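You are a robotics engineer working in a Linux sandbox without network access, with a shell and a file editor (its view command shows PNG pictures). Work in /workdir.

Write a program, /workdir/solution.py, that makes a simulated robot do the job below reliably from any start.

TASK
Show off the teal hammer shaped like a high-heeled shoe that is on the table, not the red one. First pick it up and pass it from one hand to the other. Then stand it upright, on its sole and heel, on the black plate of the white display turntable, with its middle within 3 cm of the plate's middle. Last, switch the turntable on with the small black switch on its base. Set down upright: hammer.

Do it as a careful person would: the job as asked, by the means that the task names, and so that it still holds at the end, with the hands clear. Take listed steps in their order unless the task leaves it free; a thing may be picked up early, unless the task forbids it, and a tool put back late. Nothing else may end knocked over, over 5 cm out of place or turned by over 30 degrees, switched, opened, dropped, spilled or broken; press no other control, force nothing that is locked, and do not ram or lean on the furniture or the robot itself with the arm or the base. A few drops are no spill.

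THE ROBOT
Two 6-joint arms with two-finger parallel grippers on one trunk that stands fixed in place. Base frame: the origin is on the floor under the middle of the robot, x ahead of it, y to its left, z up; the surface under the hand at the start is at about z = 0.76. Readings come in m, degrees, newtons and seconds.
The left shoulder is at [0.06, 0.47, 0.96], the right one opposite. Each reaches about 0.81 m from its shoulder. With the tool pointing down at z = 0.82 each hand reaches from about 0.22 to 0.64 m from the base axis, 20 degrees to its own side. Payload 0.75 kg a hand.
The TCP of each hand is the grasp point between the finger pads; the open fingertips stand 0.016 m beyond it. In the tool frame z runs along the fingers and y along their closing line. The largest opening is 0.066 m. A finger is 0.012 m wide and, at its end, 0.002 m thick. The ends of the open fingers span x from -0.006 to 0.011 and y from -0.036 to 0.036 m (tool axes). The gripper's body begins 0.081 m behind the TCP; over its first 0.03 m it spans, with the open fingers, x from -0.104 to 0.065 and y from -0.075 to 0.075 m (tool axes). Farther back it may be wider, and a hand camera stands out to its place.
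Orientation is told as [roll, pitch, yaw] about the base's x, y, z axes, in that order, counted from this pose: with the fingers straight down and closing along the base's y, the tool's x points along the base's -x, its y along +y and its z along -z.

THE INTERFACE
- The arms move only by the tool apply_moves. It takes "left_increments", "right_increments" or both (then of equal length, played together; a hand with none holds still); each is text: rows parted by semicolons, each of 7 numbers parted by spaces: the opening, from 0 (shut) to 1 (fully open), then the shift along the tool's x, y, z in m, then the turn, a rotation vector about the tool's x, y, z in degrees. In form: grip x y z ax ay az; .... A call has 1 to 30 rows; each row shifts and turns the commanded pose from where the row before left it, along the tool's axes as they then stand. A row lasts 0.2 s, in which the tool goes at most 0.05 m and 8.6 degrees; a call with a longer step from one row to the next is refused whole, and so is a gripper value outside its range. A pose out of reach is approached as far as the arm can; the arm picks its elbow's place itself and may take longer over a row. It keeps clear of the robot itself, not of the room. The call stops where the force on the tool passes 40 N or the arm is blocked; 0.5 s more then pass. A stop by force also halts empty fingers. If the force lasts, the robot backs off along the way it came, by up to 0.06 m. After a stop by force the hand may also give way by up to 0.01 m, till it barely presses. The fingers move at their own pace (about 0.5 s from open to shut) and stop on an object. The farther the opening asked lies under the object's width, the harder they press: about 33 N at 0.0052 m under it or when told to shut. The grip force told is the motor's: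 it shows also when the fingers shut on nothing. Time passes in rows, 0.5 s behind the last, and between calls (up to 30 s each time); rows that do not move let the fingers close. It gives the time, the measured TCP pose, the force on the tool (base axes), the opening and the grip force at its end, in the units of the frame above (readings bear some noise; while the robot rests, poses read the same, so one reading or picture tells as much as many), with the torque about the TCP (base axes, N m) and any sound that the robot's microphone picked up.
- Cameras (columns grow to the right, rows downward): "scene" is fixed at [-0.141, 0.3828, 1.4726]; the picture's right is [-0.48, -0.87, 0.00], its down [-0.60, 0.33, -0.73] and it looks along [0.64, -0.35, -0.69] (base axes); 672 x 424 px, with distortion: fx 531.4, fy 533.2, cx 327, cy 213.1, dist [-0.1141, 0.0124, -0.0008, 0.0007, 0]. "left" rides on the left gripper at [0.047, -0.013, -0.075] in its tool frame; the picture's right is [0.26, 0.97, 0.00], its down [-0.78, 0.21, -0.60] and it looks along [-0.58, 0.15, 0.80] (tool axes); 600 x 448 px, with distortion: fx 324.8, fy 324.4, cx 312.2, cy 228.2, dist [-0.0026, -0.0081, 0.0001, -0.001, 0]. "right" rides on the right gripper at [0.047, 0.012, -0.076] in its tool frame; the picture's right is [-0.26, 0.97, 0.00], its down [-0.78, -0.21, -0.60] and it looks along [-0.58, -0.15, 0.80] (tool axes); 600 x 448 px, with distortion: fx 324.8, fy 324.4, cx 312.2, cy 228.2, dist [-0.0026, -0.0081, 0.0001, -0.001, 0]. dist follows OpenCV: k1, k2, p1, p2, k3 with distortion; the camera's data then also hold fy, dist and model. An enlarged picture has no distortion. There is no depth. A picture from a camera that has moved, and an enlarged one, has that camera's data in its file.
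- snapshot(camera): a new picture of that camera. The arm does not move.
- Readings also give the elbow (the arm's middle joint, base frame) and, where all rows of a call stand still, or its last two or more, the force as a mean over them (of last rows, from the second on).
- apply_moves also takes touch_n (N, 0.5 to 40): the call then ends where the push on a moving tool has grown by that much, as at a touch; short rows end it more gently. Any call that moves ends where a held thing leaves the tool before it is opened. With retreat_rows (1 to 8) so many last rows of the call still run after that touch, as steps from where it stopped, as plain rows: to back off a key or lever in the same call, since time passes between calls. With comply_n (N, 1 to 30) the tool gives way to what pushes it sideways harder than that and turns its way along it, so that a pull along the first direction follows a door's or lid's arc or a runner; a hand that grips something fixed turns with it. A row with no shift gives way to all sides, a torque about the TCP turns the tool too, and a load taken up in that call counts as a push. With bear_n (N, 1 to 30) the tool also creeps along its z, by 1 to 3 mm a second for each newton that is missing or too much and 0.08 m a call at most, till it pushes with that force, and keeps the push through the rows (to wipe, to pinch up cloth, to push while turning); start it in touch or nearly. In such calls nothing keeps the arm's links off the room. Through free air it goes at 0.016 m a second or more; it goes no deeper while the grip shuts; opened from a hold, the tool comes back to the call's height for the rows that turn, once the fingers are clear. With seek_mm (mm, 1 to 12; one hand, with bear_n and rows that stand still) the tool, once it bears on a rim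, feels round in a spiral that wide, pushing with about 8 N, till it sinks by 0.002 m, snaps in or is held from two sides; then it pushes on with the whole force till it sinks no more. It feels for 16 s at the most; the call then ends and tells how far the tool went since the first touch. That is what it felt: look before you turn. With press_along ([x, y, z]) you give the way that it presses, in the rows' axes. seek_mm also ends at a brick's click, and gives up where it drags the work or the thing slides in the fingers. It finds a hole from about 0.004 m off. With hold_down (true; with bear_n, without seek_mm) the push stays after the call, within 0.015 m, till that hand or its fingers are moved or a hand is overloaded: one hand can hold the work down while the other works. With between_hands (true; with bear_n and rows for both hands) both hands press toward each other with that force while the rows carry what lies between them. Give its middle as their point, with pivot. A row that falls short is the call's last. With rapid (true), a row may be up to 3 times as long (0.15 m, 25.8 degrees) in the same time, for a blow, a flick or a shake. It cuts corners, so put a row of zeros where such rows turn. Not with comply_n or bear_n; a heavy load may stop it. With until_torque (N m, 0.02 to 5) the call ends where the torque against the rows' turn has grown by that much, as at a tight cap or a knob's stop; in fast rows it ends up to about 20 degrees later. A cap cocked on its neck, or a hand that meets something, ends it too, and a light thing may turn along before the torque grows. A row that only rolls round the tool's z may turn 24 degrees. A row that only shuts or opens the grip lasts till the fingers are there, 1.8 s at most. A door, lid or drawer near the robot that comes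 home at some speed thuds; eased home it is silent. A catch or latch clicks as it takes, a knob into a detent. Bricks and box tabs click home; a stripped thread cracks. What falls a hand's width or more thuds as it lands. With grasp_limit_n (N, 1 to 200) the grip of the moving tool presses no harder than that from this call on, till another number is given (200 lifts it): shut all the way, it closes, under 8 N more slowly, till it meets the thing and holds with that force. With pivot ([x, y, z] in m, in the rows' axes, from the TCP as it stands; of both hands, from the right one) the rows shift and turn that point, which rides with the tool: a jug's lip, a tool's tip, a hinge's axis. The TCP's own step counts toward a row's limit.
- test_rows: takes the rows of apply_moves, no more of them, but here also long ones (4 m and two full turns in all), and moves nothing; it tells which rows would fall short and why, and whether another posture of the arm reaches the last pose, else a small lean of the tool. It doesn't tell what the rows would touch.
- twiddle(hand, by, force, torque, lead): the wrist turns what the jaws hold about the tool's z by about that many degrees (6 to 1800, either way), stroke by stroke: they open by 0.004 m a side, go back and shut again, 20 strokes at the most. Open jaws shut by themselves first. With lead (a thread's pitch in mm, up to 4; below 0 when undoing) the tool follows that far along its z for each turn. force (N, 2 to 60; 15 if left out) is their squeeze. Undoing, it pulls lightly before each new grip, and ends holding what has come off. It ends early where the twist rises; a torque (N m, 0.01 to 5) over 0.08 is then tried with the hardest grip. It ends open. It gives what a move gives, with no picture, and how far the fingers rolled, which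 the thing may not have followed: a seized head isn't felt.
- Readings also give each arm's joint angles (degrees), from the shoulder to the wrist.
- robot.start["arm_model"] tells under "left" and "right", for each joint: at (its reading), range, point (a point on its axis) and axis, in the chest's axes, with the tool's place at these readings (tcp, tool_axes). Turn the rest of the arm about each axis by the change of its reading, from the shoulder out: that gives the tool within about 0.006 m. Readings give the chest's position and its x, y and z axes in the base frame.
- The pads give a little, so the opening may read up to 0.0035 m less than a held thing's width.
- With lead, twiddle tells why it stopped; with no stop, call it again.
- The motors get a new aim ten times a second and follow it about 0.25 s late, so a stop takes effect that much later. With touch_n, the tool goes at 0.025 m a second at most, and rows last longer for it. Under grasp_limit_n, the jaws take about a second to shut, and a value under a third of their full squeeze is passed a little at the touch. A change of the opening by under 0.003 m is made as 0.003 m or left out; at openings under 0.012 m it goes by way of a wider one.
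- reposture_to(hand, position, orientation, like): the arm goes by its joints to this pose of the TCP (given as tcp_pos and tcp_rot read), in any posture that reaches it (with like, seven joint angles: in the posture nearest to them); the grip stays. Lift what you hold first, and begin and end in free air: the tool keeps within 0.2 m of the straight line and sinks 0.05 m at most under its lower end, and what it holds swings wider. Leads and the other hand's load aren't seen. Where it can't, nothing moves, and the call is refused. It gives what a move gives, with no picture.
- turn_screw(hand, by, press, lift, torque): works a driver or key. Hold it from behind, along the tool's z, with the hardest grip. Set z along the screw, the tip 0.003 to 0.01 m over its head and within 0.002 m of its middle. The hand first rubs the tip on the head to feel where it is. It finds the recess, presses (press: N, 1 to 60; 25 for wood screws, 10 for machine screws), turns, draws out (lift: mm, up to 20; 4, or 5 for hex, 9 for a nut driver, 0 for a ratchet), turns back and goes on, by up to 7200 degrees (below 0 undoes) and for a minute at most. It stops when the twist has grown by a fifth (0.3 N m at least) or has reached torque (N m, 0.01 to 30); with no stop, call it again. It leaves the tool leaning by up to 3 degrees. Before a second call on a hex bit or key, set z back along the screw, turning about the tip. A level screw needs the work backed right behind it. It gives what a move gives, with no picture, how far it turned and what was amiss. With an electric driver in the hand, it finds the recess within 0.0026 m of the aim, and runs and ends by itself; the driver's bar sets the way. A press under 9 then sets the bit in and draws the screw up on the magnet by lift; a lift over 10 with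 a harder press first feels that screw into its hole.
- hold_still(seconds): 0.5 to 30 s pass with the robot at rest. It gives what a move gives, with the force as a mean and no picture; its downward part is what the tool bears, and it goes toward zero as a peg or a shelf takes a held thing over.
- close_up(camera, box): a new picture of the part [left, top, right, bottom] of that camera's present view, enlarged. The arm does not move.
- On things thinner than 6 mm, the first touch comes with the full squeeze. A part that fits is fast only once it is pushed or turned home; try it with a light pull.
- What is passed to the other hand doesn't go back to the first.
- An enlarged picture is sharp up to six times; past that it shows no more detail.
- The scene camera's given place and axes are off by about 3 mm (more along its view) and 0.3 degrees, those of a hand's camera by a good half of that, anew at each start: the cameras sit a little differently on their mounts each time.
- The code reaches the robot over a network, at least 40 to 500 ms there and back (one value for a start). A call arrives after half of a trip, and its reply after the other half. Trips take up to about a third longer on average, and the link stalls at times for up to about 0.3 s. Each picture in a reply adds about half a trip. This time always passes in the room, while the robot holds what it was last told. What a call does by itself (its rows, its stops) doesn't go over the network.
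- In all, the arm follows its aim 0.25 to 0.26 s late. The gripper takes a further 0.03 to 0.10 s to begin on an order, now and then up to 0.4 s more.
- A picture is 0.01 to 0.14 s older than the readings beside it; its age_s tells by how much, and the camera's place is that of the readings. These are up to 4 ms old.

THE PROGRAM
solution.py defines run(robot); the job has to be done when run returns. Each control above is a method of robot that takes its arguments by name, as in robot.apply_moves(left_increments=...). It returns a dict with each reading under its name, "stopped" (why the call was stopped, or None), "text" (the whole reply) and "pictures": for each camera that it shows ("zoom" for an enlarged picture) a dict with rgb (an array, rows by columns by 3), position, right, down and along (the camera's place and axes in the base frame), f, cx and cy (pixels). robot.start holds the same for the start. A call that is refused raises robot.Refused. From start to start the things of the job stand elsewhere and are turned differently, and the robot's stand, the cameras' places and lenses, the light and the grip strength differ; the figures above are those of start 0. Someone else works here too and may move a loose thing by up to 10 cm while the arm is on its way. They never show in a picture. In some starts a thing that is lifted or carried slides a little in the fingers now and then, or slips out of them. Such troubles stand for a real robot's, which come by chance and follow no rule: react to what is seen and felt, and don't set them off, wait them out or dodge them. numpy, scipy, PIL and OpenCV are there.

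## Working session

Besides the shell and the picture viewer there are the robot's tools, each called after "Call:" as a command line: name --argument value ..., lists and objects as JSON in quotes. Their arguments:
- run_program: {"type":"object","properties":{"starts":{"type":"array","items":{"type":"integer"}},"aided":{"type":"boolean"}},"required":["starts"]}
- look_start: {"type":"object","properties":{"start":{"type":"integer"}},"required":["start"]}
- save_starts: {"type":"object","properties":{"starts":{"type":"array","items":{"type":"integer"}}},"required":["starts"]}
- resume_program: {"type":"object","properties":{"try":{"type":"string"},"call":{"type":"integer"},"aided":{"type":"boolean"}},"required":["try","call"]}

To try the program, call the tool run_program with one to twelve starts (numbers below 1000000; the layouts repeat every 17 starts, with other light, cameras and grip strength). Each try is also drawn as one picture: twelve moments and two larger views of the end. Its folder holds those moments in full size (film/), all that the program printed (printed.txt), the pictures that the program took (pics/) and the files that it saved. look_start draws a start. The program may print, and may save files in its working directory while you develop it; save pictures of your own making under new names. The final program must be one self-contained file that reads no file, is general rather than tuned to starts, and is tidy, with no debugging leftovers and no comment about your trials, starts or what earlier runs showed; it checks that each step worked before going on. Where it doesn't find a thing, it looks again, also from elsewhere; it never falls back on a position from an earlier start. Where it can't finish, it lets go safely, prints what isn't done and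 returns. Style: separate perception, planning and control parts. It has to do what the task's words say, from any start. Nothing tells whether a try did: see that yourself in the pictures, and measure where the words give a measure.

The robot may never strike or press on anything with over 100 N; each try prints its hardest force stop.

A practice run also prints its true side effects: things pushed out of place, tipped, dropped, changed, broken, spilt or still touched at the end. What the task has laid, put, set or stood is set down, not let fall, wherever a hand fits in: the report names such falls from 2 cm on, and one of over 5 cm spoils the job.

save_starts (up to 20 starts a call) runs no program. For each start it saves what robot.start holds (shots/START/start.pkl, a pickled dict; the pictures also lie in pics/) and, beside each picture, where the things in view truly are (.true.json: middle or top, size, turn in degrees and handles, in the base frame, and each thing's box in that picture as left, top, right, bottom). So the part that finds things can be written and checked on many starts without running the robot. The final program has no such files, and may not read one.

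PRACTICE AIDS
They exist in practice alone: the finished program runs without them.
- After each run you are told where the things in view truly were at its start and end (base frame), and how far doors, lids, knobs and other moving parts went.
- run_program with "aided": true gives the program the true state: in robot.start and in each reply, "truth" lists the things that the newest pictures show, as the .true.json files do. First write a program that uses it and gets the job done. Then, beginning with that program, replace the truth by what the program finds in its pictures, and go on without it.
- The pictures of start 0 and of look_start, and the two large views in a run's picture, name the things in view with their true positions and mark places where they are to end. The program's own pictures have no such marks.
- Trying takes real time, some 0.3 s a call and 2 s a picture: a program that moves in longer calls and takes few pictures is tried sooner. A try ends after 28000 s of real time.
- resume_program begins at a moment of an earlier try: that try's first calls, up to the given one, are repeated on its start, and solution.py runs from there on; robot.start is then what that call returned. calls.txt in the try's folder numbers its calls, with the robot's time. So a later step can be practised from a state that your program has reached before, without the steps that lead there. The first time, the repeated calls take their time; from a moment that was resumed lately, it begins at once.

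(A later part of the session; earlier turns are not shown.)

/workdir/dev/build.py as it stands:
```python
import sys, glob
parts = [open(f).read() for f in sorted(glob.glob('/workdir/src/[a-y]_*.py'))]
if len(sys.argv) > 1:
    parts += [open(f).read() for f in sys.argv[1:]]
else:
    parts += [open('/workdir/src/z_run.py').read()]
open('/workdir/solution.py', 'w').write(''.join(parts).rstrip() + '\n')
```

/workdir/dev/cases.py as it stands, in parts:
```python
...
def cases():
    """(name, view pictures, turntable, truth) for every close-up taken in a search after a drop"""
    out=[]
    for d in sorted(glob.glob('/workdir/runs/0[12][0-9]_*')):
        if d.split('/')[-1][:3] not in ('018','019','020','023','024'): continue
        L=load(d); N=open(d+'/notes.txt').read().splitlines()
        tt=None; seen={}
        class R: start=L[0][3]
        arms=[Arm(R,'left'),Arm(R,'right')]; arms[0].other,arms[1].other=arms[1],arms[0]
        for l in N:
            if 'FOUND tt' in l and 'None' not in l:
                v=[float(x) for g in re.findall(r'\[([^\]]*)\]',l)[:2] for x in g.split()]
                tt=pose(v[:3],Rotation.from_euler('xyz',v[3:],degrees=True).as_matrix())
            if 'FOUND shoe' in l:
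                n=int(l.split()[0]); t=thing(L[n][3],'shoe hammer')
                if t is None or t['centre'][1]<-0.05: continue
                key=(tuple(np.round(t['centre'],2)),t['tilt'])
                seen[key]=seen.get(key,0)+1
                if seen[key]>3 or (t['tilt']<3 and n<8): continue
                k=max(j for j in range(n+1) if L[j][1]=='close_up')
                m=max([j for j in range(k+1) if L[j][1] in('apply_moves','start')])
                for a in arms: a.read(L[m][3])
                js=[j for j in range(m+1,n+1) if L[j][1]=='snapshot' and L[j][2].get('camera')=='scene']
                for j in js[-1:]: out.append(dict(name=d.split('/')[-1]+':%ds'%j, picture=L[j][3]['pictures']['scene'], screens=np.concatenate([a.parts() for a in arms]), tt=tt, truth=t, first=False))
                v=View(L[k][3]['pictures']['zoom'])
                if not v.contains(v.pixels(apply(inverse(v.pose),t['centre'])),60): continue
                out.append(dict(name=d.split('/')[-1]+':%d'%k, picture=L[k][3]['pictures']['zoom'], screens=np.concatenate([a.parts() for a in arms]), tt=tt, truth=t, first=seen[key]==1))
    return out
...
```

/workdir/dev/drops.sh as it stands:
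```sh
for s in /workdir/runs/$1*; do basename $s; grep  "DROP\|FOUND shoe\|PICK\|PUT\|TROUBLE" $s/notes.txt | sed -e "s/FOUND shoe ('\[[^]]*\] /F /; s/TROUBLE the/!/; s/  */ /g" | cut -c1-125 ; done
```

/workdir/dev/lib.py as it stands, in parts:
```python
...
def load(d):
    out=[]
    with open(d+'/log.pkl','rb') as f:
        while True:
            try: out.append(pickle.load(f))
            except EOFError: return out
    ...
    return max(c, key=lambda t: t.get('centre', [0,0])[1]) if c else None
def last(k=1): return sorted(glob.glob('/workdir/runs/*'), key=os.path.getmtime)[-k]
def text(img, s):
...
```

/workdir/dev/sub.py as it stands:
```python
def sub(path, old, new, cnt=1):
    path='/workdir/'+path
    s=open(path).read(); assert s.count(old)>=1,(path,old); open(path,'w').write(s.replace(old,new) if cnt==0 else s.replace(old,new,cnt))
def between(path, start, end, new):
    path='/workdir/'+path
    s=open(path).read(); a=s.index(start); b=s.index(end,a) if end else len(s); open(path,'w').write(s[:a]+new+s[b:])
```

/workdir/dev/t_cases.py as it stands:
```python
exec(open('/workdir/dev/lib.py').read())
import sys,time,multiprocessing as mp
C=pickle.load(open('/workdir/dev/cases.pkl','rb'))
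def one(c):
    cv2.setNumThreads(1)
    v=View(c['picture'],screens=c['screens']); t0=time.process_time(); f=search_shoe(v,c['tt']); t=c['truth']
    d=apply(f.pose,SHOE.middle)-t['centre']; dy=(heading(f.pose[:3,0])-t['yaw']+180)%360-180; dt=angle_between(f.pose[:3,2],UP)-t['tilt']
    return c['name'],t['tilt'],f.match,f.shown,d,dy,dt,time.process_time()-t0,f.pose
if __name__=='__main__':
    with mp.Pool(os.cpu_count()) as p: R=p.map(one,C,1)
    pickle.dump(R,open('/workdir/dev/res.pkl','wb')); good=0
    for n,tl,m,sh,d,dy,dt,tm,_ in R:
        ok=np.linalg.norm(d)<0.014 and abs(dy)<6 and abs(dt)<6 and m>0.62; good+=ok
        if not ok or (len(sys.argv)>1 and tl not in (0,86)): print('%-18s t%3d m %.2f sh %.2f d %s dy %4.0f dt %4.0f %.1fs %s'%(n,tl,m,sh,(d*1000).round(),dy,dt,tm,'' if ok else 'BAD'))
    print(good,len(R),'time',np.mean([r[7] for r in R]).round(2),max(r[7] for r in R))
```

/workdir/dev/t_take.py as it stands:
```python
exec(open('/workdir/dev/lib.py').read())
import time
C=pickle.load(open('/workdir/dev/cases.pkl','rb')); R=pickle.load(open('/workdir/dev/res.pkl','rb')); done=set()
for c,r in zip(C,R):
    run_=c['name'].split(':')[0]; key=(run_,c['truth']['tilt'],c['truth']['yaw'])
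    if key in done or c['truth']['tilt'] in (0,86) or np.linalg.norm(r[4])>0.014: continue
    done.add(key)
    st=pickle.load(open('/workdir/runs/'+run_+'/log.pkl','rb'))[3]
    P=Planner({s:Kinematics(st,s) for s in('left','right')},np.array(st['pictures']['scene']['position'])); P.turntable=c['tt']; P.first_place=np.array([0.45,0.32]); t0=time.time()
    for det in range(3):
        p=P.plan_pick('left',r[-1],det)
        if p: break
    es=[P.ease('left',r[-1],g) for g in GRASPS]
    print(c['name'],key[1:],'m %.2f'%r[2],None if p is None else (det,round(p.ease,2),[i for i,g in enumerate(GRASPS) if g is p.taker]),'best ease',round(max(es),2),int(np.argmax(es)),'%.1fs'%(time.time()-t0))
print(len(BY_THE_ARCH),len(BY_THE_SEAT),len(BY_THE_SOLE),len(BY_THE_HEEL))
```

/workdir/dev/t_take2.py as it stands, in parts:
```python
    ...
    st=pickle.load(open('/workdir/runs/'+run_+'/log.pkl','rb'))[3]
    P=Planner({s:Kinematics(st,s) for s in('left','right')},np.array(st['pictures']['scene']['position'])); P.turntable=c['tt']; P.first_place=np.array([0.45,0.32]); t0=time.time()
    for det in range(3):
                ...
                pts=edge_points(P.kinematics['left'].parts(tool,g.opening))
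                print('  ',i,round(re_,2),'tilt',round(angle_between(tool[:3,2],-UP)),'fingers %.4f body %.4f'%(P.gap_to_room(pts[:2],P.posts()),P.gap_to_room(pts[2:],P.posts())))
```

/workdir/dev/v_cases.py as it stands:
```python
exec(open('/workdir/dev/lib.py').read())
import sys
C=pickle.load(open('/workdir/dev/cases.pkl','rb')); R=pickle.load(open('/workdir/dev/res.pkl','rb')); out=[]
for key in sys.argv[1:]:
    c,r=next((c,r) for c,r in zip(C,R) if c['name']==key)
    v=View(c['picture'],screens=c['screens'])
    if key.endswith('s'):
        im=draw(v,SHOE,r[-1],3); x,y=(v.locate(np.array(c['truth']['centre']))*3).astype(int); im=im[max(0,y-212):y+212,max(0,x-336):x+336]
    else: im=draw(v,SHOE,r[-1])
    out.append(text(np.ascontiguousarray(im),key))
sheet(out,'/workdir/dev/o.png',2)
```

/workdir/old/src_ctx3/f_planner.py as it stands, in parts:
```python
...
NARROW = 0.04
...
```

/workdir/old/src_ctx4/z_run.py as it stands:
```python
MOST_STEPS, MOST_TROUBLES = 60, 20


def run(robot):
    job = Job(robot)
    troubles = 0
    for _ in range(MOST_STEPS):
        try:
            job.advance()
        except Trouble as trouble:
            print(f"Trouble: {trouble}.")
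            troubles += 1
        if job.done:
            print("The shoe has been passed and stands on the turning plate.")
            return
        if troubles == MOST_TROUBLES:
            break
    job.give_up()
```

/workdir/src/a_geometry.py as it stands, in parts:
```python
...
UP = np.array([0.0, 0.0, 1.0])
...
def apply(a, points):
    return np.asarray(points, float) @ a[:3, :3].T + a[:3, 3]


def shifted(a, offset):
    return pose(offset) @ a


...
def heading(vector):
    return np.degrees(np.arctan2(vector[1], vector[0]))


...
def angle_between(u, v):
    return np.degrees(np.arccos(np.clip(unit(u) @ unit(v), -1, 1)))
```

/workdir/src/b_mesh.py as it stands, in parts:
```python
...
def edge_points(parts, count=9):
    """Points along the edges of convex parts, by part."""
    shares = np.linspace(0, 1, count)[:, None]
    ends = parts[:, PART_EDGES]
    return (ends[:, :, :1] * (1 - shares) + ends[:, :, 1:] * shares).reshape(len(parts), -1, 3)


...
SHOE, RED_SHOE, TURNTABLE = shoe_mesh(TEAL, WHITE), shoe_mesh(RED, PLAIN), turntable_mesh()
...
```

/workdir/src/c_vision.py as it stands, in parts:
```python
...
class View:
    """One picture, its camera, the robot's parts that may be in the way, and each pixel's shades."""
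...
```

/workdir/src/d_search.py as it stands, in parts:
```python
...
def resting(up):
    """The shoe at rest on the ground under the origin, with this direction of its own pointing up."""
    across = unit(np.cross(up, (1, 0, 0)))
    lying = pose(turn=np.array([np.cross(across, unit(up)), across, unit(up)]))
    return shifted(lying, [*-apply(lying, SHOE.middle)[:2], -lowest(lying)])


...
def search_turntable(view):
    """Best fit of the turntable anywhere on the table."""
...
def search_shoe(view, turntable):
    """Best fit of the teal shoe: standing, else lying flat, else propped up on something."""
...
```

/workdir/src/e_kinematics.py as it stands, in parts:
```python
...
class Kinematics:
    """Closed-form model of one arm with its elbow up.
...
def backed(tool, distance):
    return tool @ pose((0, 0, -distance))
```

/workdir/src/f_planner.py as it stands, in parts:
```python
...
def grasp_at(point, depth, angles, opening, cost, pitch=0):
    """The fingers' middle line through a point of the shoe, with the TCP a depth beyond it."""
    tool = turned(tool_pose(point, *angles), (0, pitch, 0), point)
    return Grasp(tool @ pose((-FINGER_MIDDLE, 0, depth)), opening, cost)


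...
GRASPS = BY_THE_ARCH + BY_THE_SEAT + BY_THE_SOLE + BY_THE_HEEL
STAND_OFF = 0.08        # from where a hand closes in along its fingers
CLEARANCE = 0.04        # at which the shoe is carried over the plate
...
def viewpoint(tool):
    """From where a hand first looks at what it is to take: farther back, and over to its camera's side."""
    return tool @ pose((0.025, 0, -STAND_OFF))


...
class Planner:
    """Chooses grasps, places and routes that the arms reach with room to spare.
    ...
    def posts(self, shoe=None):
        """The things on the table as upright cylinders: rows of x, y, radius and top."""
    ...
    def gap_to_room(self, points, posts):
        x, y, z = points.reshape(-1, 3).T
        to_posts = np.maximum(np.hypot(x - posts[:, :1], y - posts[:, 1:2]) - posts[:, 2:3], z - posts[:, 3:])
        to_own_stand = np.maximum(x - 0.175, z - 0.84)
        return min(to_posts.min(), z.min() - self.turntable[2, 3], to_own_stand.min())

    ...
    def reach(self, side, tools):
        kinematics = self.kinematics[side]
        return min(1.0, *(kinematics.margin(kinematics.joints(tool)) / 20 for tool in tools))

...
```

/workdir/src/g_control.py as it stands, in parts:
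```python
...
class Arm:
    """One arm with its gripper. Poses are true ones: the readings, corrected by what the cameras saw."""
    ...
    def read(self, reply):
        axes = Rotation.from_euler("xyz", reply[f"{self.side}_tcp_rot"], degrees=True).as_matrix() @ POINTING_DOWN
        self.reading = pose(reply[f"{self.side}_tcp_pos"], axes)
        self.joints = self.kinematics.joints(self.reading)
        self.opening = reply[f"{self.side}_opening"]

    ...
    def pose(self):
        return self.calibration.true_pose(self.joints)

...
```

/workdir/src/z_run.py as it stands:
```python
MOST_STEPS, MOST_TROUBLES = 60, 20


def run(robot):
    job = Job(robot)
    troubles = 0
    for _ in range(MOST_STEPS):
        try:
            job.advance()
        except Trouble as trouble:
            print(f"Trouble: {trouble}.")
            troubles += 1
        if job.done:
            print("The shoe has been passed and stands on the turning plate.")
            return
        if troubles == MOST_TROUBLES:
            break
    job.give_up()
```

```bash
cd /workdir; cat > dev/t_starts.py <<'E'
exec(open('/workdir/dev/lib.py').read())
import json,multiprocessing as mp
def one(d):
    cv2.setNumThreads(1)
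    st=pickle.load(open(d+'/start.pkl','rb'))
    class R: start=st
    arms=[Arm(R,'left'),Arm(R,'right')]
    v=View(st['pictures']['scene'],screens=np.concatenate([a.parts() for a in arms]))
    T=json.load(open(glob.glob(d+'/**/*scene*.true.json',recursive=True)[0])); T=T if isinstance(T,list) else next(x for x in T.values() if isinstance(x,list))
    t=[x for x in T if x['name']=='shoe hammer' and x['centre'][1]>0]
    tt=search_turntable(v); f=search_shoe(v,tt.pose)
    if not t: return d,None,f.match
    return d,(apply(f.pose,SHOE.middle)-t[0]['centre'])*1000,f.match,f.shown,heading(f.pose[:3,0]),angle_between(f.pose[:3,2],UP)
if __name__=='__main__':
    with mp.Pool(2) as p:
        for r in p.map(one,sorted(glob.glob('/workdir/shots/*'))):
            if r[1] is None or np.linalg.norm(r[1])>11 or r[2]<0.8 or abs(r[4])>2 or r[5]>1: print(r)
E
OMP_NUM_THREADS=1 OPENBLAS_NUM_THREADS=1 python3 dev/t_starts.py; ls shots | wc -l; python3 dev/build.py dev/many.py dev/tail.py
```

```text
('/workdir/shots/108', array([-69.6092,  75.4891,  -0.5606]), np.float64(0.9722222222222222), np.float64(0.1945945945945946), np.float64(89.47492965402255), np.float64(0.013543719507755788))
('/workdir/shots/114', array([10.0403,  5.1316, -1.8768]), np.float64(0.9655172413793104), np.float64(1.0), np.float64(-0.01908040296868112), np.float64(0.023190114409376246))
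('/workdir/shots/115', array([-1.9328,  0.3408,  0.0605]), np.float64(0.968421052631579), np.float64(0.7089552238805971), np.float64(-2.2519746752659784), np.float64(0.11648574265404518))
37
```

Call:
run_program --starts '[10,7,3,9]' --aided true

```text
start 10: the program ran to its end; ended at 81 s after 61 calls; force stops 0; side effects: hammer shelf tipped; hammer shelf was dropped, not set down; picture: runs/025_start10/film.png
truly, at the start (base frame, m): shoe hammer middle [0.424, 0.227, 0.798], turned 0.0 degrees; turntable top top [0.47, 0.05, 0.801], turned 180.0 degrees; turntable switch middle [0.375, 0.051, 0.784], turned to -10.0 degrees (shut -10.0, open 10.0); turntable plate middle [0.47, 0.05, 0.797], turned to 0.0 degrees (shut 0.0, open 360.0); display turntable middle [0.45, 0.05, 0.776], turned 180.0 degrees; shoe hammer middle [0.435, -0.281, 0.798], turned 0.0 degrees; stock box lid middle [0.52, 0.745, 0.815], turned -98.0 degrees
truly, at the end (base frame, m): shoe hammer middle [0.523, 0.151, 0.795], turned 90.0 degrees; turntable top top [0.47, 0.05, 0.801], turned -176.0 degrees; turntable switch middle [0.375, 0.05, 0.784], turned to -10.0 degrees (shut -10.0, open 10.0); shoe hammer middle [0.435, -0.281, 0.798], turned 0.0 degrees; stock box lid middle [0.4, -0.476, 0.815], turned -89.0 degrees; stock box middle [0.4, -0.476, 0.79], turned -89.0 degrees; turntable plate middle [0.47, 0.05, 0.797], turned to 4.3 degrees (shut 0.0, open 360.0); display turntable middle [0.45, 0.05, 0.776], turned 180.0 degrees
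truly, parts that move: turntable switch turns from -10 (shut) to 10 (open) degrees: -10 at the start, -10 to -10 on the way, -10 at the end; turntable plate turns from 0 (shut) to 360 (open) degrees: 0 at the start, 0 to 6.1 on the way, 4.3 at the end

start 7: the program ran to its end; ended at 318 s after 188 calls; force stops 0; side effects: hammer shelf tipped; hammer shelf was dropped, not set down; picture: runs/025_start7/film.png
truly, at the start (base frame, m): shoe hammer middle [0.503, 0.266, 0.798], turned 0.0 degrees; turntable top top [0.52, 0.05, 0.801], turned 180.0 degrees; turntable switch middle [0.425, 0.051, 0.784], turned to -10.0 degrees (shut -10.0, open 10.0); turntable plate middle [0.52, 0.05, 0.797], turned to 0.0 degrees (shut 0.0, open 360.0); display turntable middle [0.5, 0.05, 0.776], turned 180.0 degrees; shoe hammer middle [0.485, -0.277, 0.798], turned 0.0 degrees
truly, at the end (base frame, m): shoe hammer middle [0.618, 0.095, 0.795], turned 53.0 degrees; turntable top top [0.522, 0.048, 0.801], turned -171.0 degrees; turntable switch middle [0.427, 0.047, 0.784], turned to -10.0 degrees (shut -10.0, open 10.0); shoe hammer middle [0.485, -0.277, 0.798], turned 0.0 degrees; stock box lid middle [0.45, -0.476, 0.815], turned -89.0 degrees; stock box middle [0.45, -0.476, 0.79], turned -89.0 degrees; turntable plate middle [0.522, 0.048, 0.797], turned to 8.2 degrees (shut 0.0, open 360.0); display turntable middle [0.502, 0.048, 0.776], turned -179.0 degrees
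truly, parts that move: turntable switch turns from -10 (shut) to 10 (open) degrees: -10 at the start, -10 to -10 on the way, -10 at the end; turntable plate turns from 0 (shut) to 360 (open) degrees: 0 at the start, -0.8 to 20.1 on the way, 8.2 at the end

start 3: the program ran to its end; ended at 280 s after 218 calls; force stops 0; side effects: hammer shelf tipped; hammer shelf was dropped, not set down; picture: runs/025_start3/film.png
truly, at the start (base frame, m): shoe hammer middle [0.48, 0.321, 0.798], turned 0.0 degrees; turntable top top [0.47, 0.1, 0.801], turned 180.0 degrees; turntable switch middle [0.375, 0.101, 0.784], turned to -10.0 degrees (shut -10.0, open 10.0); turntable plate middle [0.47, 0.1, 0.797], turned to 0.0 degrees (shut 0.0, open 360.0); display turntable middle [0.45, 0.1, 0.776], turned 180.0 degrees; shoe hammer middle [0.435, -0.197, 0.798], turned 0.0 degrees
truly, at the end (base frame, m): shoe hammer middle [0.352, 0.154, 0.778], turned 83.0 degrees; turntable top top [0.47, 0.098, 0.801], turned 40.0 degrees; turntable switch middle [0.375, 0.096, 0.784], turned to 10.0 degrees (shut -10.0, open 10.0); stock box lid middle [0.4, -0.426, 0.815], turned -89.0 degrees; shoe hammer middle [0.435, -0.197, 0.798], turned 0.0 degrees; stock box middle [0.4, -0.426, 0.79], turned -89.0 degrees; turntable plate middle [0.47, 0.098, 0.797], turned to 578.9 degrees (shut 0.0, open 360.0); display turntable middle [0.45, 0.098, 0.776], turned -179.0 degrees
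truly, parts that move: turntable switch turns from -10 (shut) to 10 (open) degrees: -10 at the start, -10 to 10 on the way, 10 at the end; turntable plate turns from 0 (shut) to 360 (open) degrees: 0 at the start, 0 to 578.9 on the way, 578.9 at the end

start 9: the program ran to its end; ended at 315 s after 147 calls; force stops 0; side effects: hammer shelf tipped; picture: runs/025_start9/film.png
truly, at the start (base frame, m): shoe hammer middle [0.394, 0.186, 0.798], turned 0.0 degrees; turntable top top [0.47, 0.05, 0.801], turned 180.0 degrees; turntable switch middle [0.375, 0.051, 0.784], turned to -10.0 degrees (shut -10.0, open 10.0); turntable plate middle [0.47, 0.05, 0.797], turned to 0.0 degrees (shut 0.0, open 360.0); display turntable middle [0.45, 0.05, 0.776], turned 180.0 degrees; shoe hammer middle [0.397, -0.21, 0.798], turned 0.0 degrees
truly, at the end (base frame, m): shoe hammer middle [0.381, 0.068, 0.82], turned -89.0 degrees; turntable top top [0.47, 0.05, 0.801], turned -164.0 degrees; shoe hammer middle [0.397, -0.21, 0.798], turned 0.0 degrees; turntable plate middle [0.47, 0.05, 0.797], turned to 16.0 degrees (shut 0.0, open 360.0); display turntable middle [0.45, 0.049, 0.776], turned -180.0 degrees; stock box lid middle [0.4, -0.476, 0.815], turned -89.0 degrees; stock box middle [0.4, -0.476, 0.79], turned -89.0 degrees
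truly, parts that move: turntable switch turns from -10 (shut) to 10 (open) degrees: -10 at the start, -10 to -10 on the way, -10 at the end; turntable plate turns from 0 (shut) to 360 (open) degrees: 0 at the start, 0 to 16 on the way, 16 at the end
```

```bash
cd /workdir; bash dev/drops.sh 025 | grep -v "PICK left \[-0.0[23].* 0.066" | awk 'length>0' | cut -c1-115 | awk '{k=$0; sub(/^ *[0-9]+ [0-9.]+ /,"",k); if (k!=p2 || k !~ /^!/) print; p2=p1; p1=k}' | head -110
```

```text
025_start10
 6 0.0 F [ 0. 0. -0.]', [0.425, 0.2277, 0.7969]) TRUE [0.424, 0.227, 0.798] yaw 0.0 tilt 0
 19 26.2 DROP 0.086 107 74
 28 36.3 F [-0.5 18.2 76.4]', [0.4407, 0.1434, 0.8151]) TRUE [0.442, 0.142, 0.82] yaw 76.0 tilt 18
 40 56.0 DROP 0.085 86 56
 49 66.8 F [88.4 15.3 90.2]', [0.5212, 0.1528, 0.7948]) TRUE [0.523, 0.151, 0.795] yaw 90.0 tilt 88
 49 66.8 ! left hand can't take the shoe as it lies
 55 73.8 F [88.2 15.6 90.3]', [0.521, 0.1528, 0.7942]) TRUE [0.523, 0.151, 0.795] yaw 90.0 tilt 88
 61 80.6 F [88.2 15.4 90.2]', [0.5212, 0.1528, 0.7945]) TRUE [0.523, 0.151, 0.795] yaw 90.0 tilt 88
025_start3
 6 0.0 F [0. 0.1 0. ]', [0.4756, 0.3207, 0.7976]) TRUE [0.48, 0.321, 0.798] yaw 0.0 tilt 0
 22 24.9 DROP 0.078 89 25
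 31 35.0 F [-86. -7.4 75.5]', [0.3841, 0.2454, 0.7821]) TRUE [0.387, 0.245, 0.782] yaw 76.0 tilt 86
 31 35.0 PICK left [-0.0253 -0.0075 0.0409] [-72.8 -42.3 155.3] 0.032
 44 57.3 PUT left [0.4275 0.3297 0.7654] [-15. 0. 160.]
 66 86.8 F [ -0.1 0.1 161.8]', [0.4308, 0.3319, 0.7976]) TRUE [0.436, 0.332, 0.798] yaw 162.0 tilt 0
 79 105.6 DROP 0.092 94 58
 88 116.4 F [10.7 18.2 61.7]', [0.4603, 0.1929, 0.8185]) TRUE [0.465, 0.193, 0.819] yaw 61.0 tilt 21
100 133.4 DROP 0.074 68 74
109 143.2 F [ 3.7 18.4 73.9]', [0.5016, 0.1845, 0.8201]) TRUE [0.506, 0.184, 0.819] yaw 73.0 tilt 18
121 160.5 DROP 0.108 65 61
130 170.5 F [ 3.7 17.9 63.8]', [0.5151, 0.2126, 0.8179]) TRUE [0.52, 0.213, 0.819] yaw 64.0 tilt 18
142 187.8 DROP 0.085 128 45
151 197.6 F [-86. -7.5 44.4]', [0.3834, 0.243, 0.7821]) TRUE [0.387, 0.244, 0.782] yaw 45.0 tilt 86
151 197.6 PICK left [-0.0253 -0.0075 0.0409] [-72.8 -42.3 155.3] 0.032
164 213.4 PUT left [0.4235 0.3207 0.7594] [0. 0. 0.]
184 237.7 F [ 0. 0.1 -18.2]', [0.4197, 0.3022, 0.7976]) TRUE [0.424, 0.303, 0.798] yaw -18.0 tilt 0
197 258.1 DROP 0.084 119 76
206 267.1 F [-110.3 8.6 82.9]', [0.3531, 0.1572, 0.7836]) TRUE [0.352, 0.155, 0.778] yaw 83.0 tilt 111
206 267.1 ! switch is out of reach
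212 273.5 F [-110.3 7.6 82.6]', [0.3501, 0.1555, 0.7803]) TRUE [0.352, 0.155, 0.778] yaw 83.0 tilt 111
218 280.0 F [-110.8 8. 82.5]', [0.3512, 0.1561, 0.781]) TRUE [0.352, 0.154, 0.778] yaw 83.0 tilt 111
025_start7
 6 0.0 F [-0. 0.2 -0.2]', [0.5023, 0.2696, 0.7984]) TRUE [0.503, 0.266, 0.798] yaw 0.0 tilt 0
 9 12.9 ! shoe isn't seen where it was
 17 23.4 F [ -0.1 0.2 -37. ]', [0.5298, 0.3174, 0.7984]) TRUE [0.53, 0.314, 0.798] yaw -37.0 tilt 0
 31 47.1 DROP 0.036 114 66
 42 60.5 F [-0.1 0.3 66.3]', [0.5098, 0.0905, 0.8394]) TRUE [0.511, 0.086, 0.839] yaw 66.0 tilt 0
 54 82.2 DROP 0.122 122 52
 63 95.3 F [ 0. 0.2 59.5]', [0.4802, 0.1864, 0.7983]) TRUE [0.481, 0.182, 0.798] yaw 60.0 tilt 0
 63 95.3 PICK left [-0.031 0. 0.0383] [ 0. 30. 0.] 0.046
 76 117.6 DROP 0.074 93 72
 85 130.9 F [-123.5 12.4 64.5]', [0.4492, 0.1521, 0.7824]) TRUE [0.447, 0.147, 0.777] yaw 65.0 tilt 124
 85 130.9 PICK left [-0.0253 -0.0075 0.0409] [-72.8 -42.3 155.3] 0.032
 99 154.4 PUT left [0.462 0.2824 0.7661] [ -15. 0. -170.]
122 189.7 F [ 0.1 -0.1 -173.5]', [0.4651, 0.2884, 0.7983]) TRUE [0.467, 0.285, 0.798] yaw -173.0 tilt 0
138 227.9 DROP 0.086 113 67
149 240.5 F [-3.8 18.3 84.6]', [0.4916, 0.1416, 0.8214]) TRUE [0.491, 0.137, 0.819] yaw 84.0 tilt 18
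161 268.5 DROP 0.08 67 73
172 281.8 F [87.2 17.5 53.4]', [0.6158, 0.0991, 0.7971]) TRUE [0.618, 0.095, 0.795] yaw 53.0 tilt 88
172 281.8 ! left hand can't take the shoe as it lies
180 296.0 F [87.9 19.6 54.1]', [0.6094, 0.0963, 0.7873]) TRUE [0.618, 0.095, 0.795] yaw 53.0 tilt 88
188 310.0 F [87.1 17.2 53.3]', [0.6165, 0.0995, 0.7982]) TRUE [0.618, 0.095, 0.795] yaw 53.0 tilt 88
025_start9
 6 0.0 F [-0.1 0.3 -0.2]', [0.3989, 0.1837, 0.7999]) TRUE [0.394, 0.186, 0.798] yaw 0.0 tilt 0
 9 11.8 ! shoe isn't seen where it was
 17 20.4 F [ -0. 0. -11.1]', [0.4839, 0.2121, 0.7996]) TRUE [0.48, 0.215, 0.798] yaw -11.0 tilt 0
 31 37.9 DROP 0.097 111 41
 44 48.6 FOUND shoe None TRUE [0.381, 0.068, 0.82] yaw -89.0 tilt 87
 50 65.7 F [ 86. -7.5 -74.8]', [0.3889, 0.0789, 0.8253]) TRUE [0.381, 0.068, 0.82] yaw -89.0 tilt 87
 50 65.7 PICK left [-0.0185 0.009 0.0341] [-90. 45. 0.] 0.032
 53 83.8 ! shoe isn't seen where it was
 65 91.4 FOUND shoe None TRUE [0.381, 0.068, 0.82] yaw -89.0 tilt 87
 72 109.1 FOUND shoe None TRUE [0.381, 0.068, 0.82] yaw -89.0 tilt 87
 79 130.3 FOUND shoe None TRUE [0.381, 0.068, 0.82] yaw -89.0 tilt 87
 86 147.1 FOUND shoe None TRUE [0.381, 0.068, 0.82] yaw -89.0 tilt 87
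 93 168.2 FOUND shoe None TRUE [0.381, 0.068, 0.82] yaw -89.0 tilt 87
100 186.1 FOUND shoe None TRUE [0.381, 0.068, 0.82] yaw -89.0 tilt 87
100 186.1 ! teal shoe is nowhere to be seen
112 204.3 FOUND shoe None TRUE [0.381, 0.068, 0.82] yaw -89.0 tilt 87
119 221.0 FOUND shoe None TRUE [0.381, 0.068, 0.82] yaw -89.0 tilt 87
126 242.8 FOUND shoe None TRUE [0.381, 0.068, 0.82] yaw -89.0 tilt 87
133 259.5 FOUND shoe None TRUE [0.381, 0.068, 0.82] yaw -89.0 tilt 87
140 282.3 FOUND shoe None TRUE [0.381, 0.068, 0.82] yaw -89.0 tilt 87
147 303.0 FOUND shoe None TRUE [0.381, 0.068, 0.82] yaw -89.0 tilt 87
147 303.0 ! teal shoe is nowhere to be seen
```

```bash
cd /workdir; sed -i "s/'023','024')/'023','024','025')/" dev/cases.py; python3 dev/cases.py; OMP_NUM_THREADS=1 OPENBLAS_NUM_THREADS=1 python3 dev/t_cases.py; python3 - <<'E'
exec(open('dev/lib.py').read())
C=pickle.load(open('/workdir/dev/cases.pkl','rb'))
print([c['name'] for c in C if c['name'].startswith('025') and c['truth']['tilt'] in (87,88,111)])
E
```

```text
189
20
020_start4:28s     t162 m 0.45 sh 1.00 d [-102.  -95.   -4.] dy  146 dt   -5 1.7s BAD
020_start4:36s     t162 m 0.44 sh 1.00 d [-102.  -94.   -4.] dy  146 dt   -5 1.7s BAD
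020_start4:45s     t162 m 0.48 sh 1.00 d [-102.  -94.   -4.] dy  146 dt   -5 1.7s BAD
024_start7:79s     t126 m 0.96 sh 1.00 d [   2. -118.   55.] dy -161 dt    2 1.7s BAD
024_start7:86s     t126 m 0.96 sh 1.00 d [   3. -118.   53.] dy -161 dt    2 2.7s BAD
024_start7:93s     t126 m 0.93 sh 1.00 d [ -35. -130.    8.] dy -161 dt    1 1.7s BAD
025_start7:188     t 88 m 0.57 sh 0.56 d [67. 71.  1.] dy  172 dt   -1 3.0s BAD
025_start9:41s     t 87 m 0.47 sh 1.00 d [-81. -61. -36.] dy  152 dt   -1 3.3s BAD
025_start9:42      t 87 m 0.39 sh 0.74 d [  8. 118. -36.] dy  175 dt   -1 3.7s BAD
025_start9:48s     t 87 m 0.45 sh 1.00 d [-81. -62. -36.] dy  152 dt   -1 3.4s BAD
025_start9:49      t 87 m 0.30 sh 1.00 d [-77. -43. -36.] dy  145 dt   -1 3.6s BAD
025_start9:62s     t 87 m 0.50 sh 1.00 d [-39.  18. -16.] dy  -66 dt  -81 3.2s BAD
025_start9:63      t 87 m 0.29 sh 1.00 d [-89. -82. -36.] dy  158 dt   -1 3.3s BAD
176 189 time 1.57 4.760185578999998
['025_start10:55', '025_start10:61', '025_start3:206', '025_start3:212', '025_start3:218', '025_start7:171s', '025_start7:172', '025_start7:179s', '025_start7:180', '025_start7:187s', '025_start7:188', '025_start9:41s', '025_start9:42', '025_start9:48s', '025_start9:49', '025_start9:62s', '025_start9:63']
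```

```bash
cd /workdir; python3 dev/v_cases.py 025_start10:55 025_start3:206 025_start7:172 025_start9:49; python3 - <<'E'
exec(open('dev/lib.py').read())
C=pickle.load(open('/workdir/dev/cases.pkl','rb')); R=pickle.load(open('/workdir/dev/res.pkl','rb'))
for c,r in zip(C,R):
    if c['name'] in('025_start10:55','025_start3:206','025_start7:172','024_start8:52'):
        st=pickle.load(open('/workdir/runs/'+c['name'].split(':')[0]+'/log.pkl','rb'))[3]
        P=Planner({s:Kinematics(st,s) for s in('left','right')},np.array(st['pictures']['scene']['position'])); P.turntable=c['tt']; print(c['name'])
        for i,g in enumerate(GRASPS):
            tool=r[-1]@g.tool; re_=P.reach('left',(tool, backed(tool, STAND_OFF), viewpoint(tool), shifted(tool, CLEARANCE * UP)))
            if re_>0 and angle_between(tool[:3,2],-UP)<50 and i%2==0:
                pts=edge_points(P.kinematics['left'].parts(tool,g.opening))
                print('  ',i,round(re_,2),'tilt',round(angle_between(tool[:3,2],-UP)),'fingers %.4f body %.4f'%(P.gap_to_room(pts[:2],P.posts()),P.gap_to_room(pts[2:],P.posts())))
E
```

```text
024_start8:52
   22 0.84 tilt 27 fingers -0.0046 body 0.0472
   24 1.0 tilt 19 fingers -0.0045 body 0.0577
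   26 1.0 tilt 11 fingers -0.0040 body 0.0636
   28 1.0 tilt 17 fingers -0.0037 body 0.0596
   38 1.0 tilt 24 fingers -0.0000 body 0.0635
   40 0.76 tilt 43 fingers -0.0012 body 0.0242
025_start10:55
   36 0.88 tilt 16 fingers -0.0024 body 0.0604
   42 0.88 tilt 23 fingers -0.0008 body 0.0650
   44 0.08 tilt 43 fingers -0.0020 body 0.0241
025_start3:206
   24 1.0 tilt 44 fingers -0.0075 body 0.0081
   26 1.0 tilt 34 fingers -0.0075 body 0.0100
   28 0.53 tilt 22 fingers -0.0068 body 0.0319
   38 0.34 tilt 26 fingers -0.0070 body 0.0296
   40 0.48 tilt 19 fingers -0.0066 body 0.0436
025_start7:172
   44 0.79 tilt 44 fingers 0.0016 body 0.0254
```

View /workdir/dev/o.png

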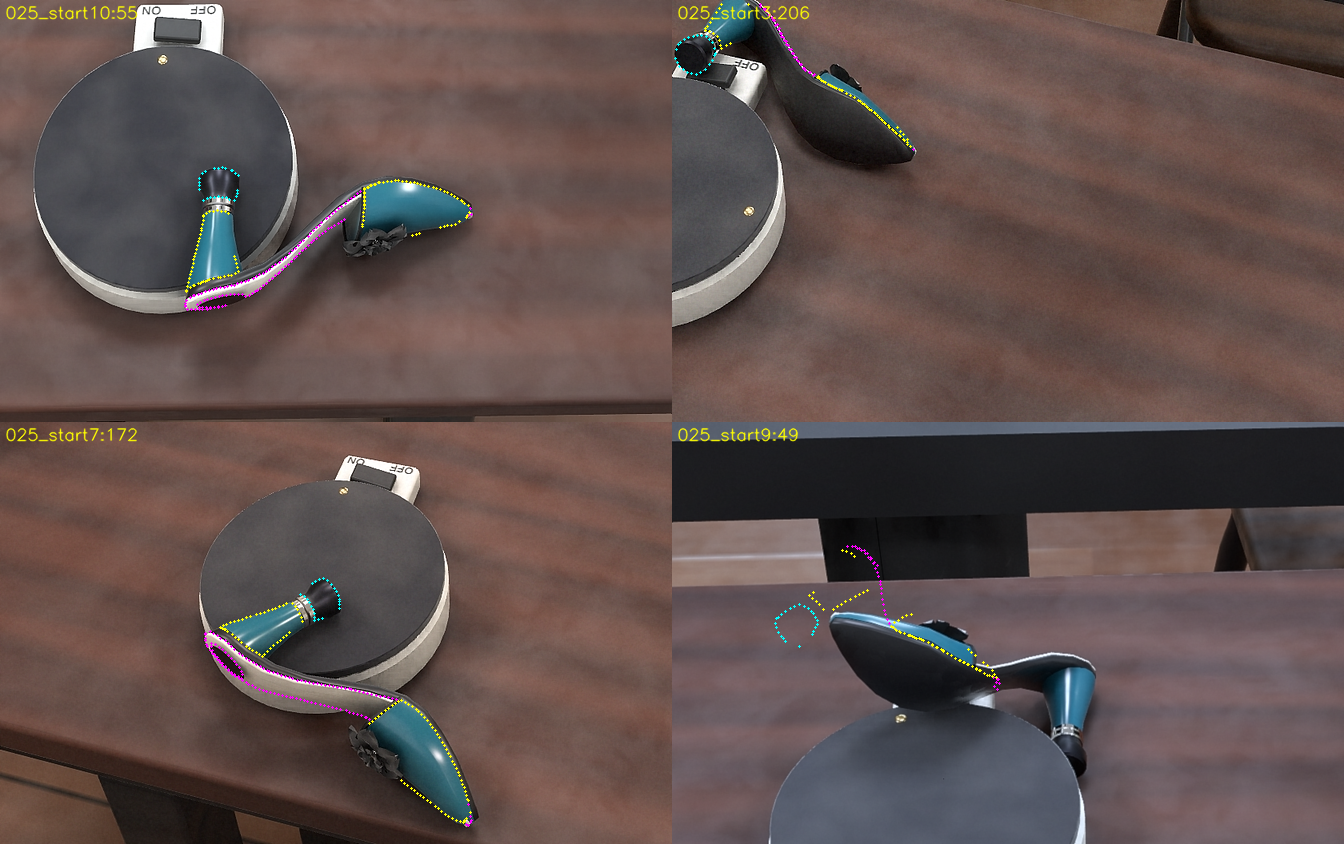

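```bash
cd /workdir; python3 - <<'E'
exec(open('dev/sub.py').read())
between('src/d_search.py', 'PROPPED =', 'TOE_AND_HEEL', '''PROPPED = [resting(up) for side in (1, -1) for up in (                # with one end on the turntable
    (side * 0.31, 0, 0.95), (-0.2, side * 0.85, -0.5), (-0.3, side * 0.95, 0), (0.5, side * 0.85, 0))]
''')
between('src/f_planner.py', 'BY_THE_SOLE =', 'GRASPS =', '''BY_THE_SOLE = [grasp_at((-0.021, 0, 0.0366), depth, angles, NARROW, cost, pitch=-45)
               for depth, cost in ((-0.009, 0.2), (-0.019, 1.6))
               for angles in product((90, -90), (52, 60, 72, 90), (0, 180))]
BY_THE_HEEL = [grasp_at((-0.069, 0, 0.024), depth, angles, NARROW, cost)
               for depth, cost in ((-0.009, 0.6), (-0.013, 1.6))
               for angles in product((97.5, -97.5), (90, 125), (0, 180))]
''')
E
OMP_NUM_THREADS=1 OPENBLAS_NUM_THREADS=1 python3 dev/t_cases.py; python3 dev/t_take.py | grep -v "(18, "
```

```text
020_start4:28s     t162 m 0.45 sh 1.00 d [-102.  -95.   -4.] dy  146 dt   -5 2.0s BAD
020_start4:36s     t162 m 0.44 sh 1.00 d [-102.  -94.   -4.] dy  146 dt   -5 1.8s BAD
020_start4:45s     t162 m 0.48 sh 1.00 d [-102.  -94.   -4.] dy  146 dt   -5 2.0s BAD
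024_start7:79s     t126 m 0.96 sh 1.00 d [   2. -118.   55.] dy -161 dt    2 2.0s BAD
024_start7:86s     t126 m 0.96 sh 1.00 d [   3. -118.   53.] dy -161 dt    2 3.4s BAD
024_start7:93s     t126 m 0.93 sh 1.00 d [ -35. -130.    8.] dy -161 dt    1 2.1s BAD
024_start8:68s     t 88 m 0.94 sh 1.00 d [ -1. -18.  -9.] dy   -1 dt   -2 3.3s BAD
025_start7:172     t 88 m 0.72 sh 0.45 d [81. 77. 23.] dy  174 dt    5 3.3s BAD
025_start7:188     t 88 m 0.57 sh 0.56 d [67. 71.  1.] dy  172 dt   -1 3.4s BAD
025_start9:41s     t 87 m 0.47 sh 1.00 d [-81. -61. -36.] dy  152 dt   -1 3.7s BAD
025_start9:48s     t 87 m 0.45 sh 1.00 d [-81. -62. -36.] dy  152 dt   -1 3.7s BAD
025_start9:62s     t 87 m 0.76 sh 1.00 d [48. -0. 42.] dy    6 dt   -4 3.7s BAD
177 189 time 1.77 5.284033236999999
019_start2:58 (87, 160.0) m 0.73 (2, np.float64(0.82), [28]) best ease 1.0 28 24.7s
024_start1:242s (104, 96.0) m 0.92 (1, np.float64(0.18), [24]) best ease 0.56 41 3.0s
024_start4:56s (127, 76.0) m 0.99 None best ease -0.1 60 0.1s
024_start6:43s (105, 56.0) m 0.92 None best ease -0.07 62 0.1s
024_start7:80 (126, 67.0) m 0.83 (1, np.float64(0.45), [26]) best ease 0.64 42 1.2s
024_start8:51s (88, 118.0) m 0.96 (1, np.float64(0.06), [42]) best ease 0.28 43 5.9s
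025_start10:55 (88, 90.0) m 0.89 (0, np.float64(0.04), [52]) best ease 0.22 52 0.4s
025_start3:88 (21, 61.0) m 0.92 (0, np.float64(0.69), [0]) best ease 0.82 2 0.4s
025_start3:206 (111, 83.0) m 0.94 (2, np.float64(0.01), [45]) best ease 0.04 45 11.0s
025_start7:85 (124, 65.0) m 0.88 (1, np.float64(0.38), [26]) best ease 0.48 42 1.2s
025_start7:171s (88, 53.0) m 0.85 None best ease -0.29 68 0.1s
025_start9:42 (87, -89.0) m 0.77 (0, np.float64(0.08), [51]) best ease 0.48 49 0.5s
16 6 32 16
```

```bash
cd /workdir; python3 dev/build.py dev/many.py dev/tail.py
```

```text
(no output)
```

Call:
run_program --starts '[10,8,6,9,2,5]' --aided true

```text
start 10: the program ran to its end; ended at 440 s after 294 calls; force stops 0; side effects: hammer shelf tipped; hammer shelf on the floor; hammer shelf was dropped, not set down; picture: runs/026_start10/film.png
truly, at the start (base frame, m): shoe hammer middle [0.424, 0.227, 0.798], turned 0.0 degrees; turntable top top [0.47, 0.05, 0.801], turned 180.0 degrees; turntable switch middle [0.375, 0.051, 0.784], turned to -10.0 degrees (shut -10.0, open 10.0); turntable plate middle [0.47, 0.05, 0.797], turned to 0.0 degrees (shut 0.0, open 360.0); display turntable middle [0.45, 0.05, 0.776], turned 180.0 degrees; shoe hammer middle [0.435, -0.281, 0.798], turned 0.0 degrees; stock box lid middle [0.52, 0.745, 0.815], turned -98.0 degrees
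truly, at the end (base frame, m): turntable top top [0.469, 0.049, 0.801], turned 153.0 degrees; turntable switch middle [0.374, 0.05, 0.784], turned to -10.0 degrees (shut -10.0, open 10.0); shoe hammer middle [0.435, -0.281, 0.798], turned 0.0 degrees; turntable plate middle [0.469, 0.049, 0.797], turned to -26.9 degrees (shut 0.0, open 360.0); display turntable middle [0.449, 0.049, 0.776], turned 180.0 degrees; stock box lid middle [0.4, -0.476, 0.815], turned -89.0 degrees; stock box middle [0.4, -0.476, 0.79], turned -89.0 degrees
truly, parts that move: turntable switch turns from -10 (shut) to 10 (open) degrees: -10 at the start, -10 to -10 on the way, -10 at the end; turntable plate turns from 0 (shut) to 360 (open) degrees: 0 at the start, -28.9 to 16.7 on the way, -26.9 at the end

start 8: the program ran to its end; ended at 109 s after 79 calls; force stops 0; side effects: hammer shelf tipped; picture: runs/026_start8/film.png
truly, at the start (base frame, m): shoe hammer middle [0.369, 0.334, 0.798], turned 0.0 degrees; turntable top top [0.47, 0.05, 0.801], turned 180.0 degrees; turntable switch middle [0.375, 0.051, 0.784], turned to -10.0 degrees (shut -10.0, open 10.0); turntable plate middle [0.47, 0.05, 0.797], turned to 0.0 degrees (shut 0.0, open 360.0); display turntable middle [0.45, 0.05, 0.776], turned 180.0 degrees; shoe hammer middle [0.372, -0.21, 0.798], turned 0.0 degrees
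truly, at the end (base frame, m): shoe hammer middle [0.366, 0.025, 0.803], turned 107.0 degrees; turntable top top [0.47, 0.05, 0.801], turned 85.0 degrees; turntable switch middle [0.375, 0.049, 0.784], turned to 9.8 degrees (shut -10.0, open 10.0); shoe hammer middle [0.372, -0.21, 0.798], turned 0.0 degrees; stock box lid middle [0.4, -0.476, 0.815], turned -89.0 degrees; stock box middle [0.4, -0.476, 0.79], turned -89.0 degrees; turntable plate middle [0.47, 0.05, 0.797], turned to 984.7 degrees (shut 0.0, open 360.0); display turntable middle [0.45, 0.05, 0.776], turned -180.0 degrees
truly, parts that move: turntable switch turns from -10 (shut) to 10 (open) degrees: -10 at the start, -10 to 10 on the way, 9.8 at the end; turntable plate turns from 0 (shut) to 360 (open) degrees: 0 at the start, 0 to 984.7 on the way, 984.7 at the end

start 6: the program ran to its end; ended at 633 s after 376 calls; force stops 0; side effects: hammer shelf was dropped, not set down; picture: runs/026_start6/film.png
truly, at the start (base frame, m): shoe hammer middle [0.394, 0.372, 0.798], turned 0.0 degrees; turntable top top [0.47, 0.05, 0.801], turned 180.0 degrees; turntable switch middle [0.375, 0.051, 0.784], turned to -10.0 degrees (shut -10.0, open 10.0); turntable plate middle [0.47, 0.05, 0.797], turned to 0.0 degrees (shut 0.0, open 360.0); display turntable middle [0.45, 0.05, 0.776], turned 180.0 degrees; shoe hammer middle [0.326, -0.21, 0.798], turned 0.0 degrees; stock box lid middle [0.52, 0.745, 0.815], turned -98.0 degrees
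truly, at the end (base frame, m): shoe hammer middle [0.459, 0.095, 0.839], turned 25.0 degrees; turntable top top [0.471, 0.05, 0.801], turned 171.0 degrees; turntable switch middle [0.376, 0.05, 0.784], turned to -10.0 degrees (shut -10.0, open 10.0); shoe hammer middle [0.326, -0.21, 0.798], turned 0.0 degrees; stock box lid middle [0.4, -0.476, 0.815], turned -89.0 degrees; stock box middle [0.4, -0.476, 0.79], turned -89.0 degrees; turntable plate middle [0.471, 0.05, 0.797], turned to -9.0 degrees (shut 0.0, open 360.0); display turntable middle [0.451, 0.05, 0.776], turned -180.0 degrees
truly, parts that move: turntable switch turns from -10 (shut) to 10 (open) degrees: -10 at the start, -10 to -10 on the way, -10 at the end; turntable plate turns from 0 (shut) to 360 (open) degrees: 0 at the start, -19.1 to 4 on the way, -9 at the end

start 9: the program ran to its end; ended at 367 s after 263 calls; force stops 0; side effects: none; picture: runs/026_start9/film.png
truly, at the start (base frame, m): shoe hammer middle [0.394, 0.186, 0.798], turned 0.0 degrees; turntable top top [0.47, 0.05, 0.801], turned 180.0 degrees; turntable switch middle [0.375, 0.051, 0.784], turned to -10.0 degrees (shut -10.0, open 10.0); turntable plate middle [0.47, 0.05, 0.797], turned to 0.0 degrees (shut 0.0, open 360.0); display turntable middle [0.45, 0.05, 0.776], turned 180.0 degrees; shoe hammer middle [0.397, -0.21, 0.798], turned 0.0 degrees
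truly, at the end (base frame, m): shoe hammer middle [0.475, 0.088, 0.839], turned 53.0 degrees; turntable top top [0.47, 0.05, 0.801], turned -152.0 degrees; turntable switch middle [0.375, 0.051, 0.784], turned to -10.0 degrees (shut -10.0, open 10.0); shoe hammer middle [0.397, -0.21, 0.798], turned 0.0 degrees; stock box lid middle [0.4, -0.476, 0.815], turned -89.0 degrees; stock box middle [0.4, -0.476, 0.79], turned -89.0 degrees; turntable plate middle [0.47, 0.05, 0.797], turned to 28.4 degrees (shut 0.0, open 360.0); display turntable middle [0.45, 0.05, 0.776], turned 180.0 degrees
truly, parts that move: turntable switch turns from -10 (shut) to 10 (open) degrees: -10 at the start, -10 to -10 on the way, -10 at the end; turntable plate turns from 0 (shut) to 360 (open) degrees: 0 at the start, -0.3 to 28.7 on the way, 28.4 at the end

start 2: the program ran to its end; ended at 229 s after 191 calls; force stops 0; side effects: hammer shelf tipped; hammer shelf on the floor; hammer shelf was dropped, not set down; picture: runs/026_start2/film.png
truly, at the start (base frame, m): shoe hammer middle [0.399, 0.331, 0.798], turned 0.0 degrees; turntable top top [0.47, 0.15, 0.801], turned 180.0 degrees; turntable switch middle [0.375, 0.151, 0.784], turned to -10.0 degrees (shut -10.0, open 10.0); shoe hammer middle [0.487, -0.11, 0.798], turned 0.0 degrees; turntable plate middle [0.47, 0.15, 0.797], turned to 0.0 degrees (shut 0.0, open 360.0); display turntable middle [0.45, 0.15, 0.776], turned 180.0 degrees; stock box lid middle [0.4, -0.376, 0.815], turned -89.0 degrees; stock box middle [0.4, -0.376, 0.79], turned -89.0 degrees
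truly, at the end (base frame, m): shoe hammer middle [0.353, 0.191, 0.022], turned -98.0 degrees; turntable top top [0.47, 0.15, 0.801], turned 178.0 degrees; turntable switch middle [0.375, 0.151, 0.784], turned to -10.0 degrees (shut -10.0, open 10.0); shoe hammer middle [0.487, -0.11, 0.798], turned 0.0 degrees; turntable plate middle [0.47, 0.15, 0.797], turned to -1.5 degrees (shut 0.0, open 360.0); stock box lid middle [0.4, -0.376, 0.815], turned -89.0 degrees; display turntable middle [0.45, 0.15, 0.776], turned 180.0 degrees; stock box middle [0.4, -0.376, 0.79], turned -89.0 degrees
truly, parts that move: turntable switch turns from -10 (shut) to 10 (open) degrees: -10 at the start, -10 to -10 on the way, -10 at the end; turntable plate turns from 0 (shut) to 360 (open) degrees: 0 at the start, -1.5 to 2.3 on the way, -1.5 at the end

start 5: the program ran to its end; ended at 672 s after 496 calls; force stops 0; side effects: hammer shelf is still touched; picture: runs/026_start5/film.png
truly, at the start (base frame, m): shoe hammer middle [0.391, 0.238, 0.798], turned 0.0 degrees; turntable top top [0.47, 0.1, 0.801], turned 180.0 degrees; turntable switch middle [0.375, 0.101, 0.784], turned to -10.0 degrees (shut -10.0, open 10.0); turntable plate middle [0.47, 0.1, 0.797], turned to 0.0 degrees (shut 0.0, open 360.0); display turntable middle [0.45, 0.1, 0.776], turned 180.0 degrees; shoe hammer middle [0.489, -0.16, 0.798], turned 0.0 degrees
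truly, at the end (base frame, m): shoe hammer middle [0.382, 0.322, 0.824], turned -29.0 degrees; turntable switch middle [0.375, 0.099, 0.784], turned to -10.0 degrees (shut -10.0, open 10.0); display turntable middle [0.45, 0.099, 0.776], turned -180.0 degrees; turntable plate middle [0.47, 0.099, 0.797], turned to 23.5 degrees (shut 0.0, open 360.0); shoe hammer middle [0.489, -0.16, 0.798], turned 0.0 degrees; stock box lid middle [0.4, -0.426, 0.815], turned -89.0 degrees; stock box middle [0.4, -0.426, 0.79], turned -89.0 degrees
truly, parts that move: turntable switch turns from -10 (shut) to 10 (open) degrees: -10 at the start, -10 to -10 on the way, -10 at the end; turntable plate turns from 0 (shut) to 360 (open) degrees: 0 at the start, -0.7 to 24.5 on the way, 23.5 at the end
```

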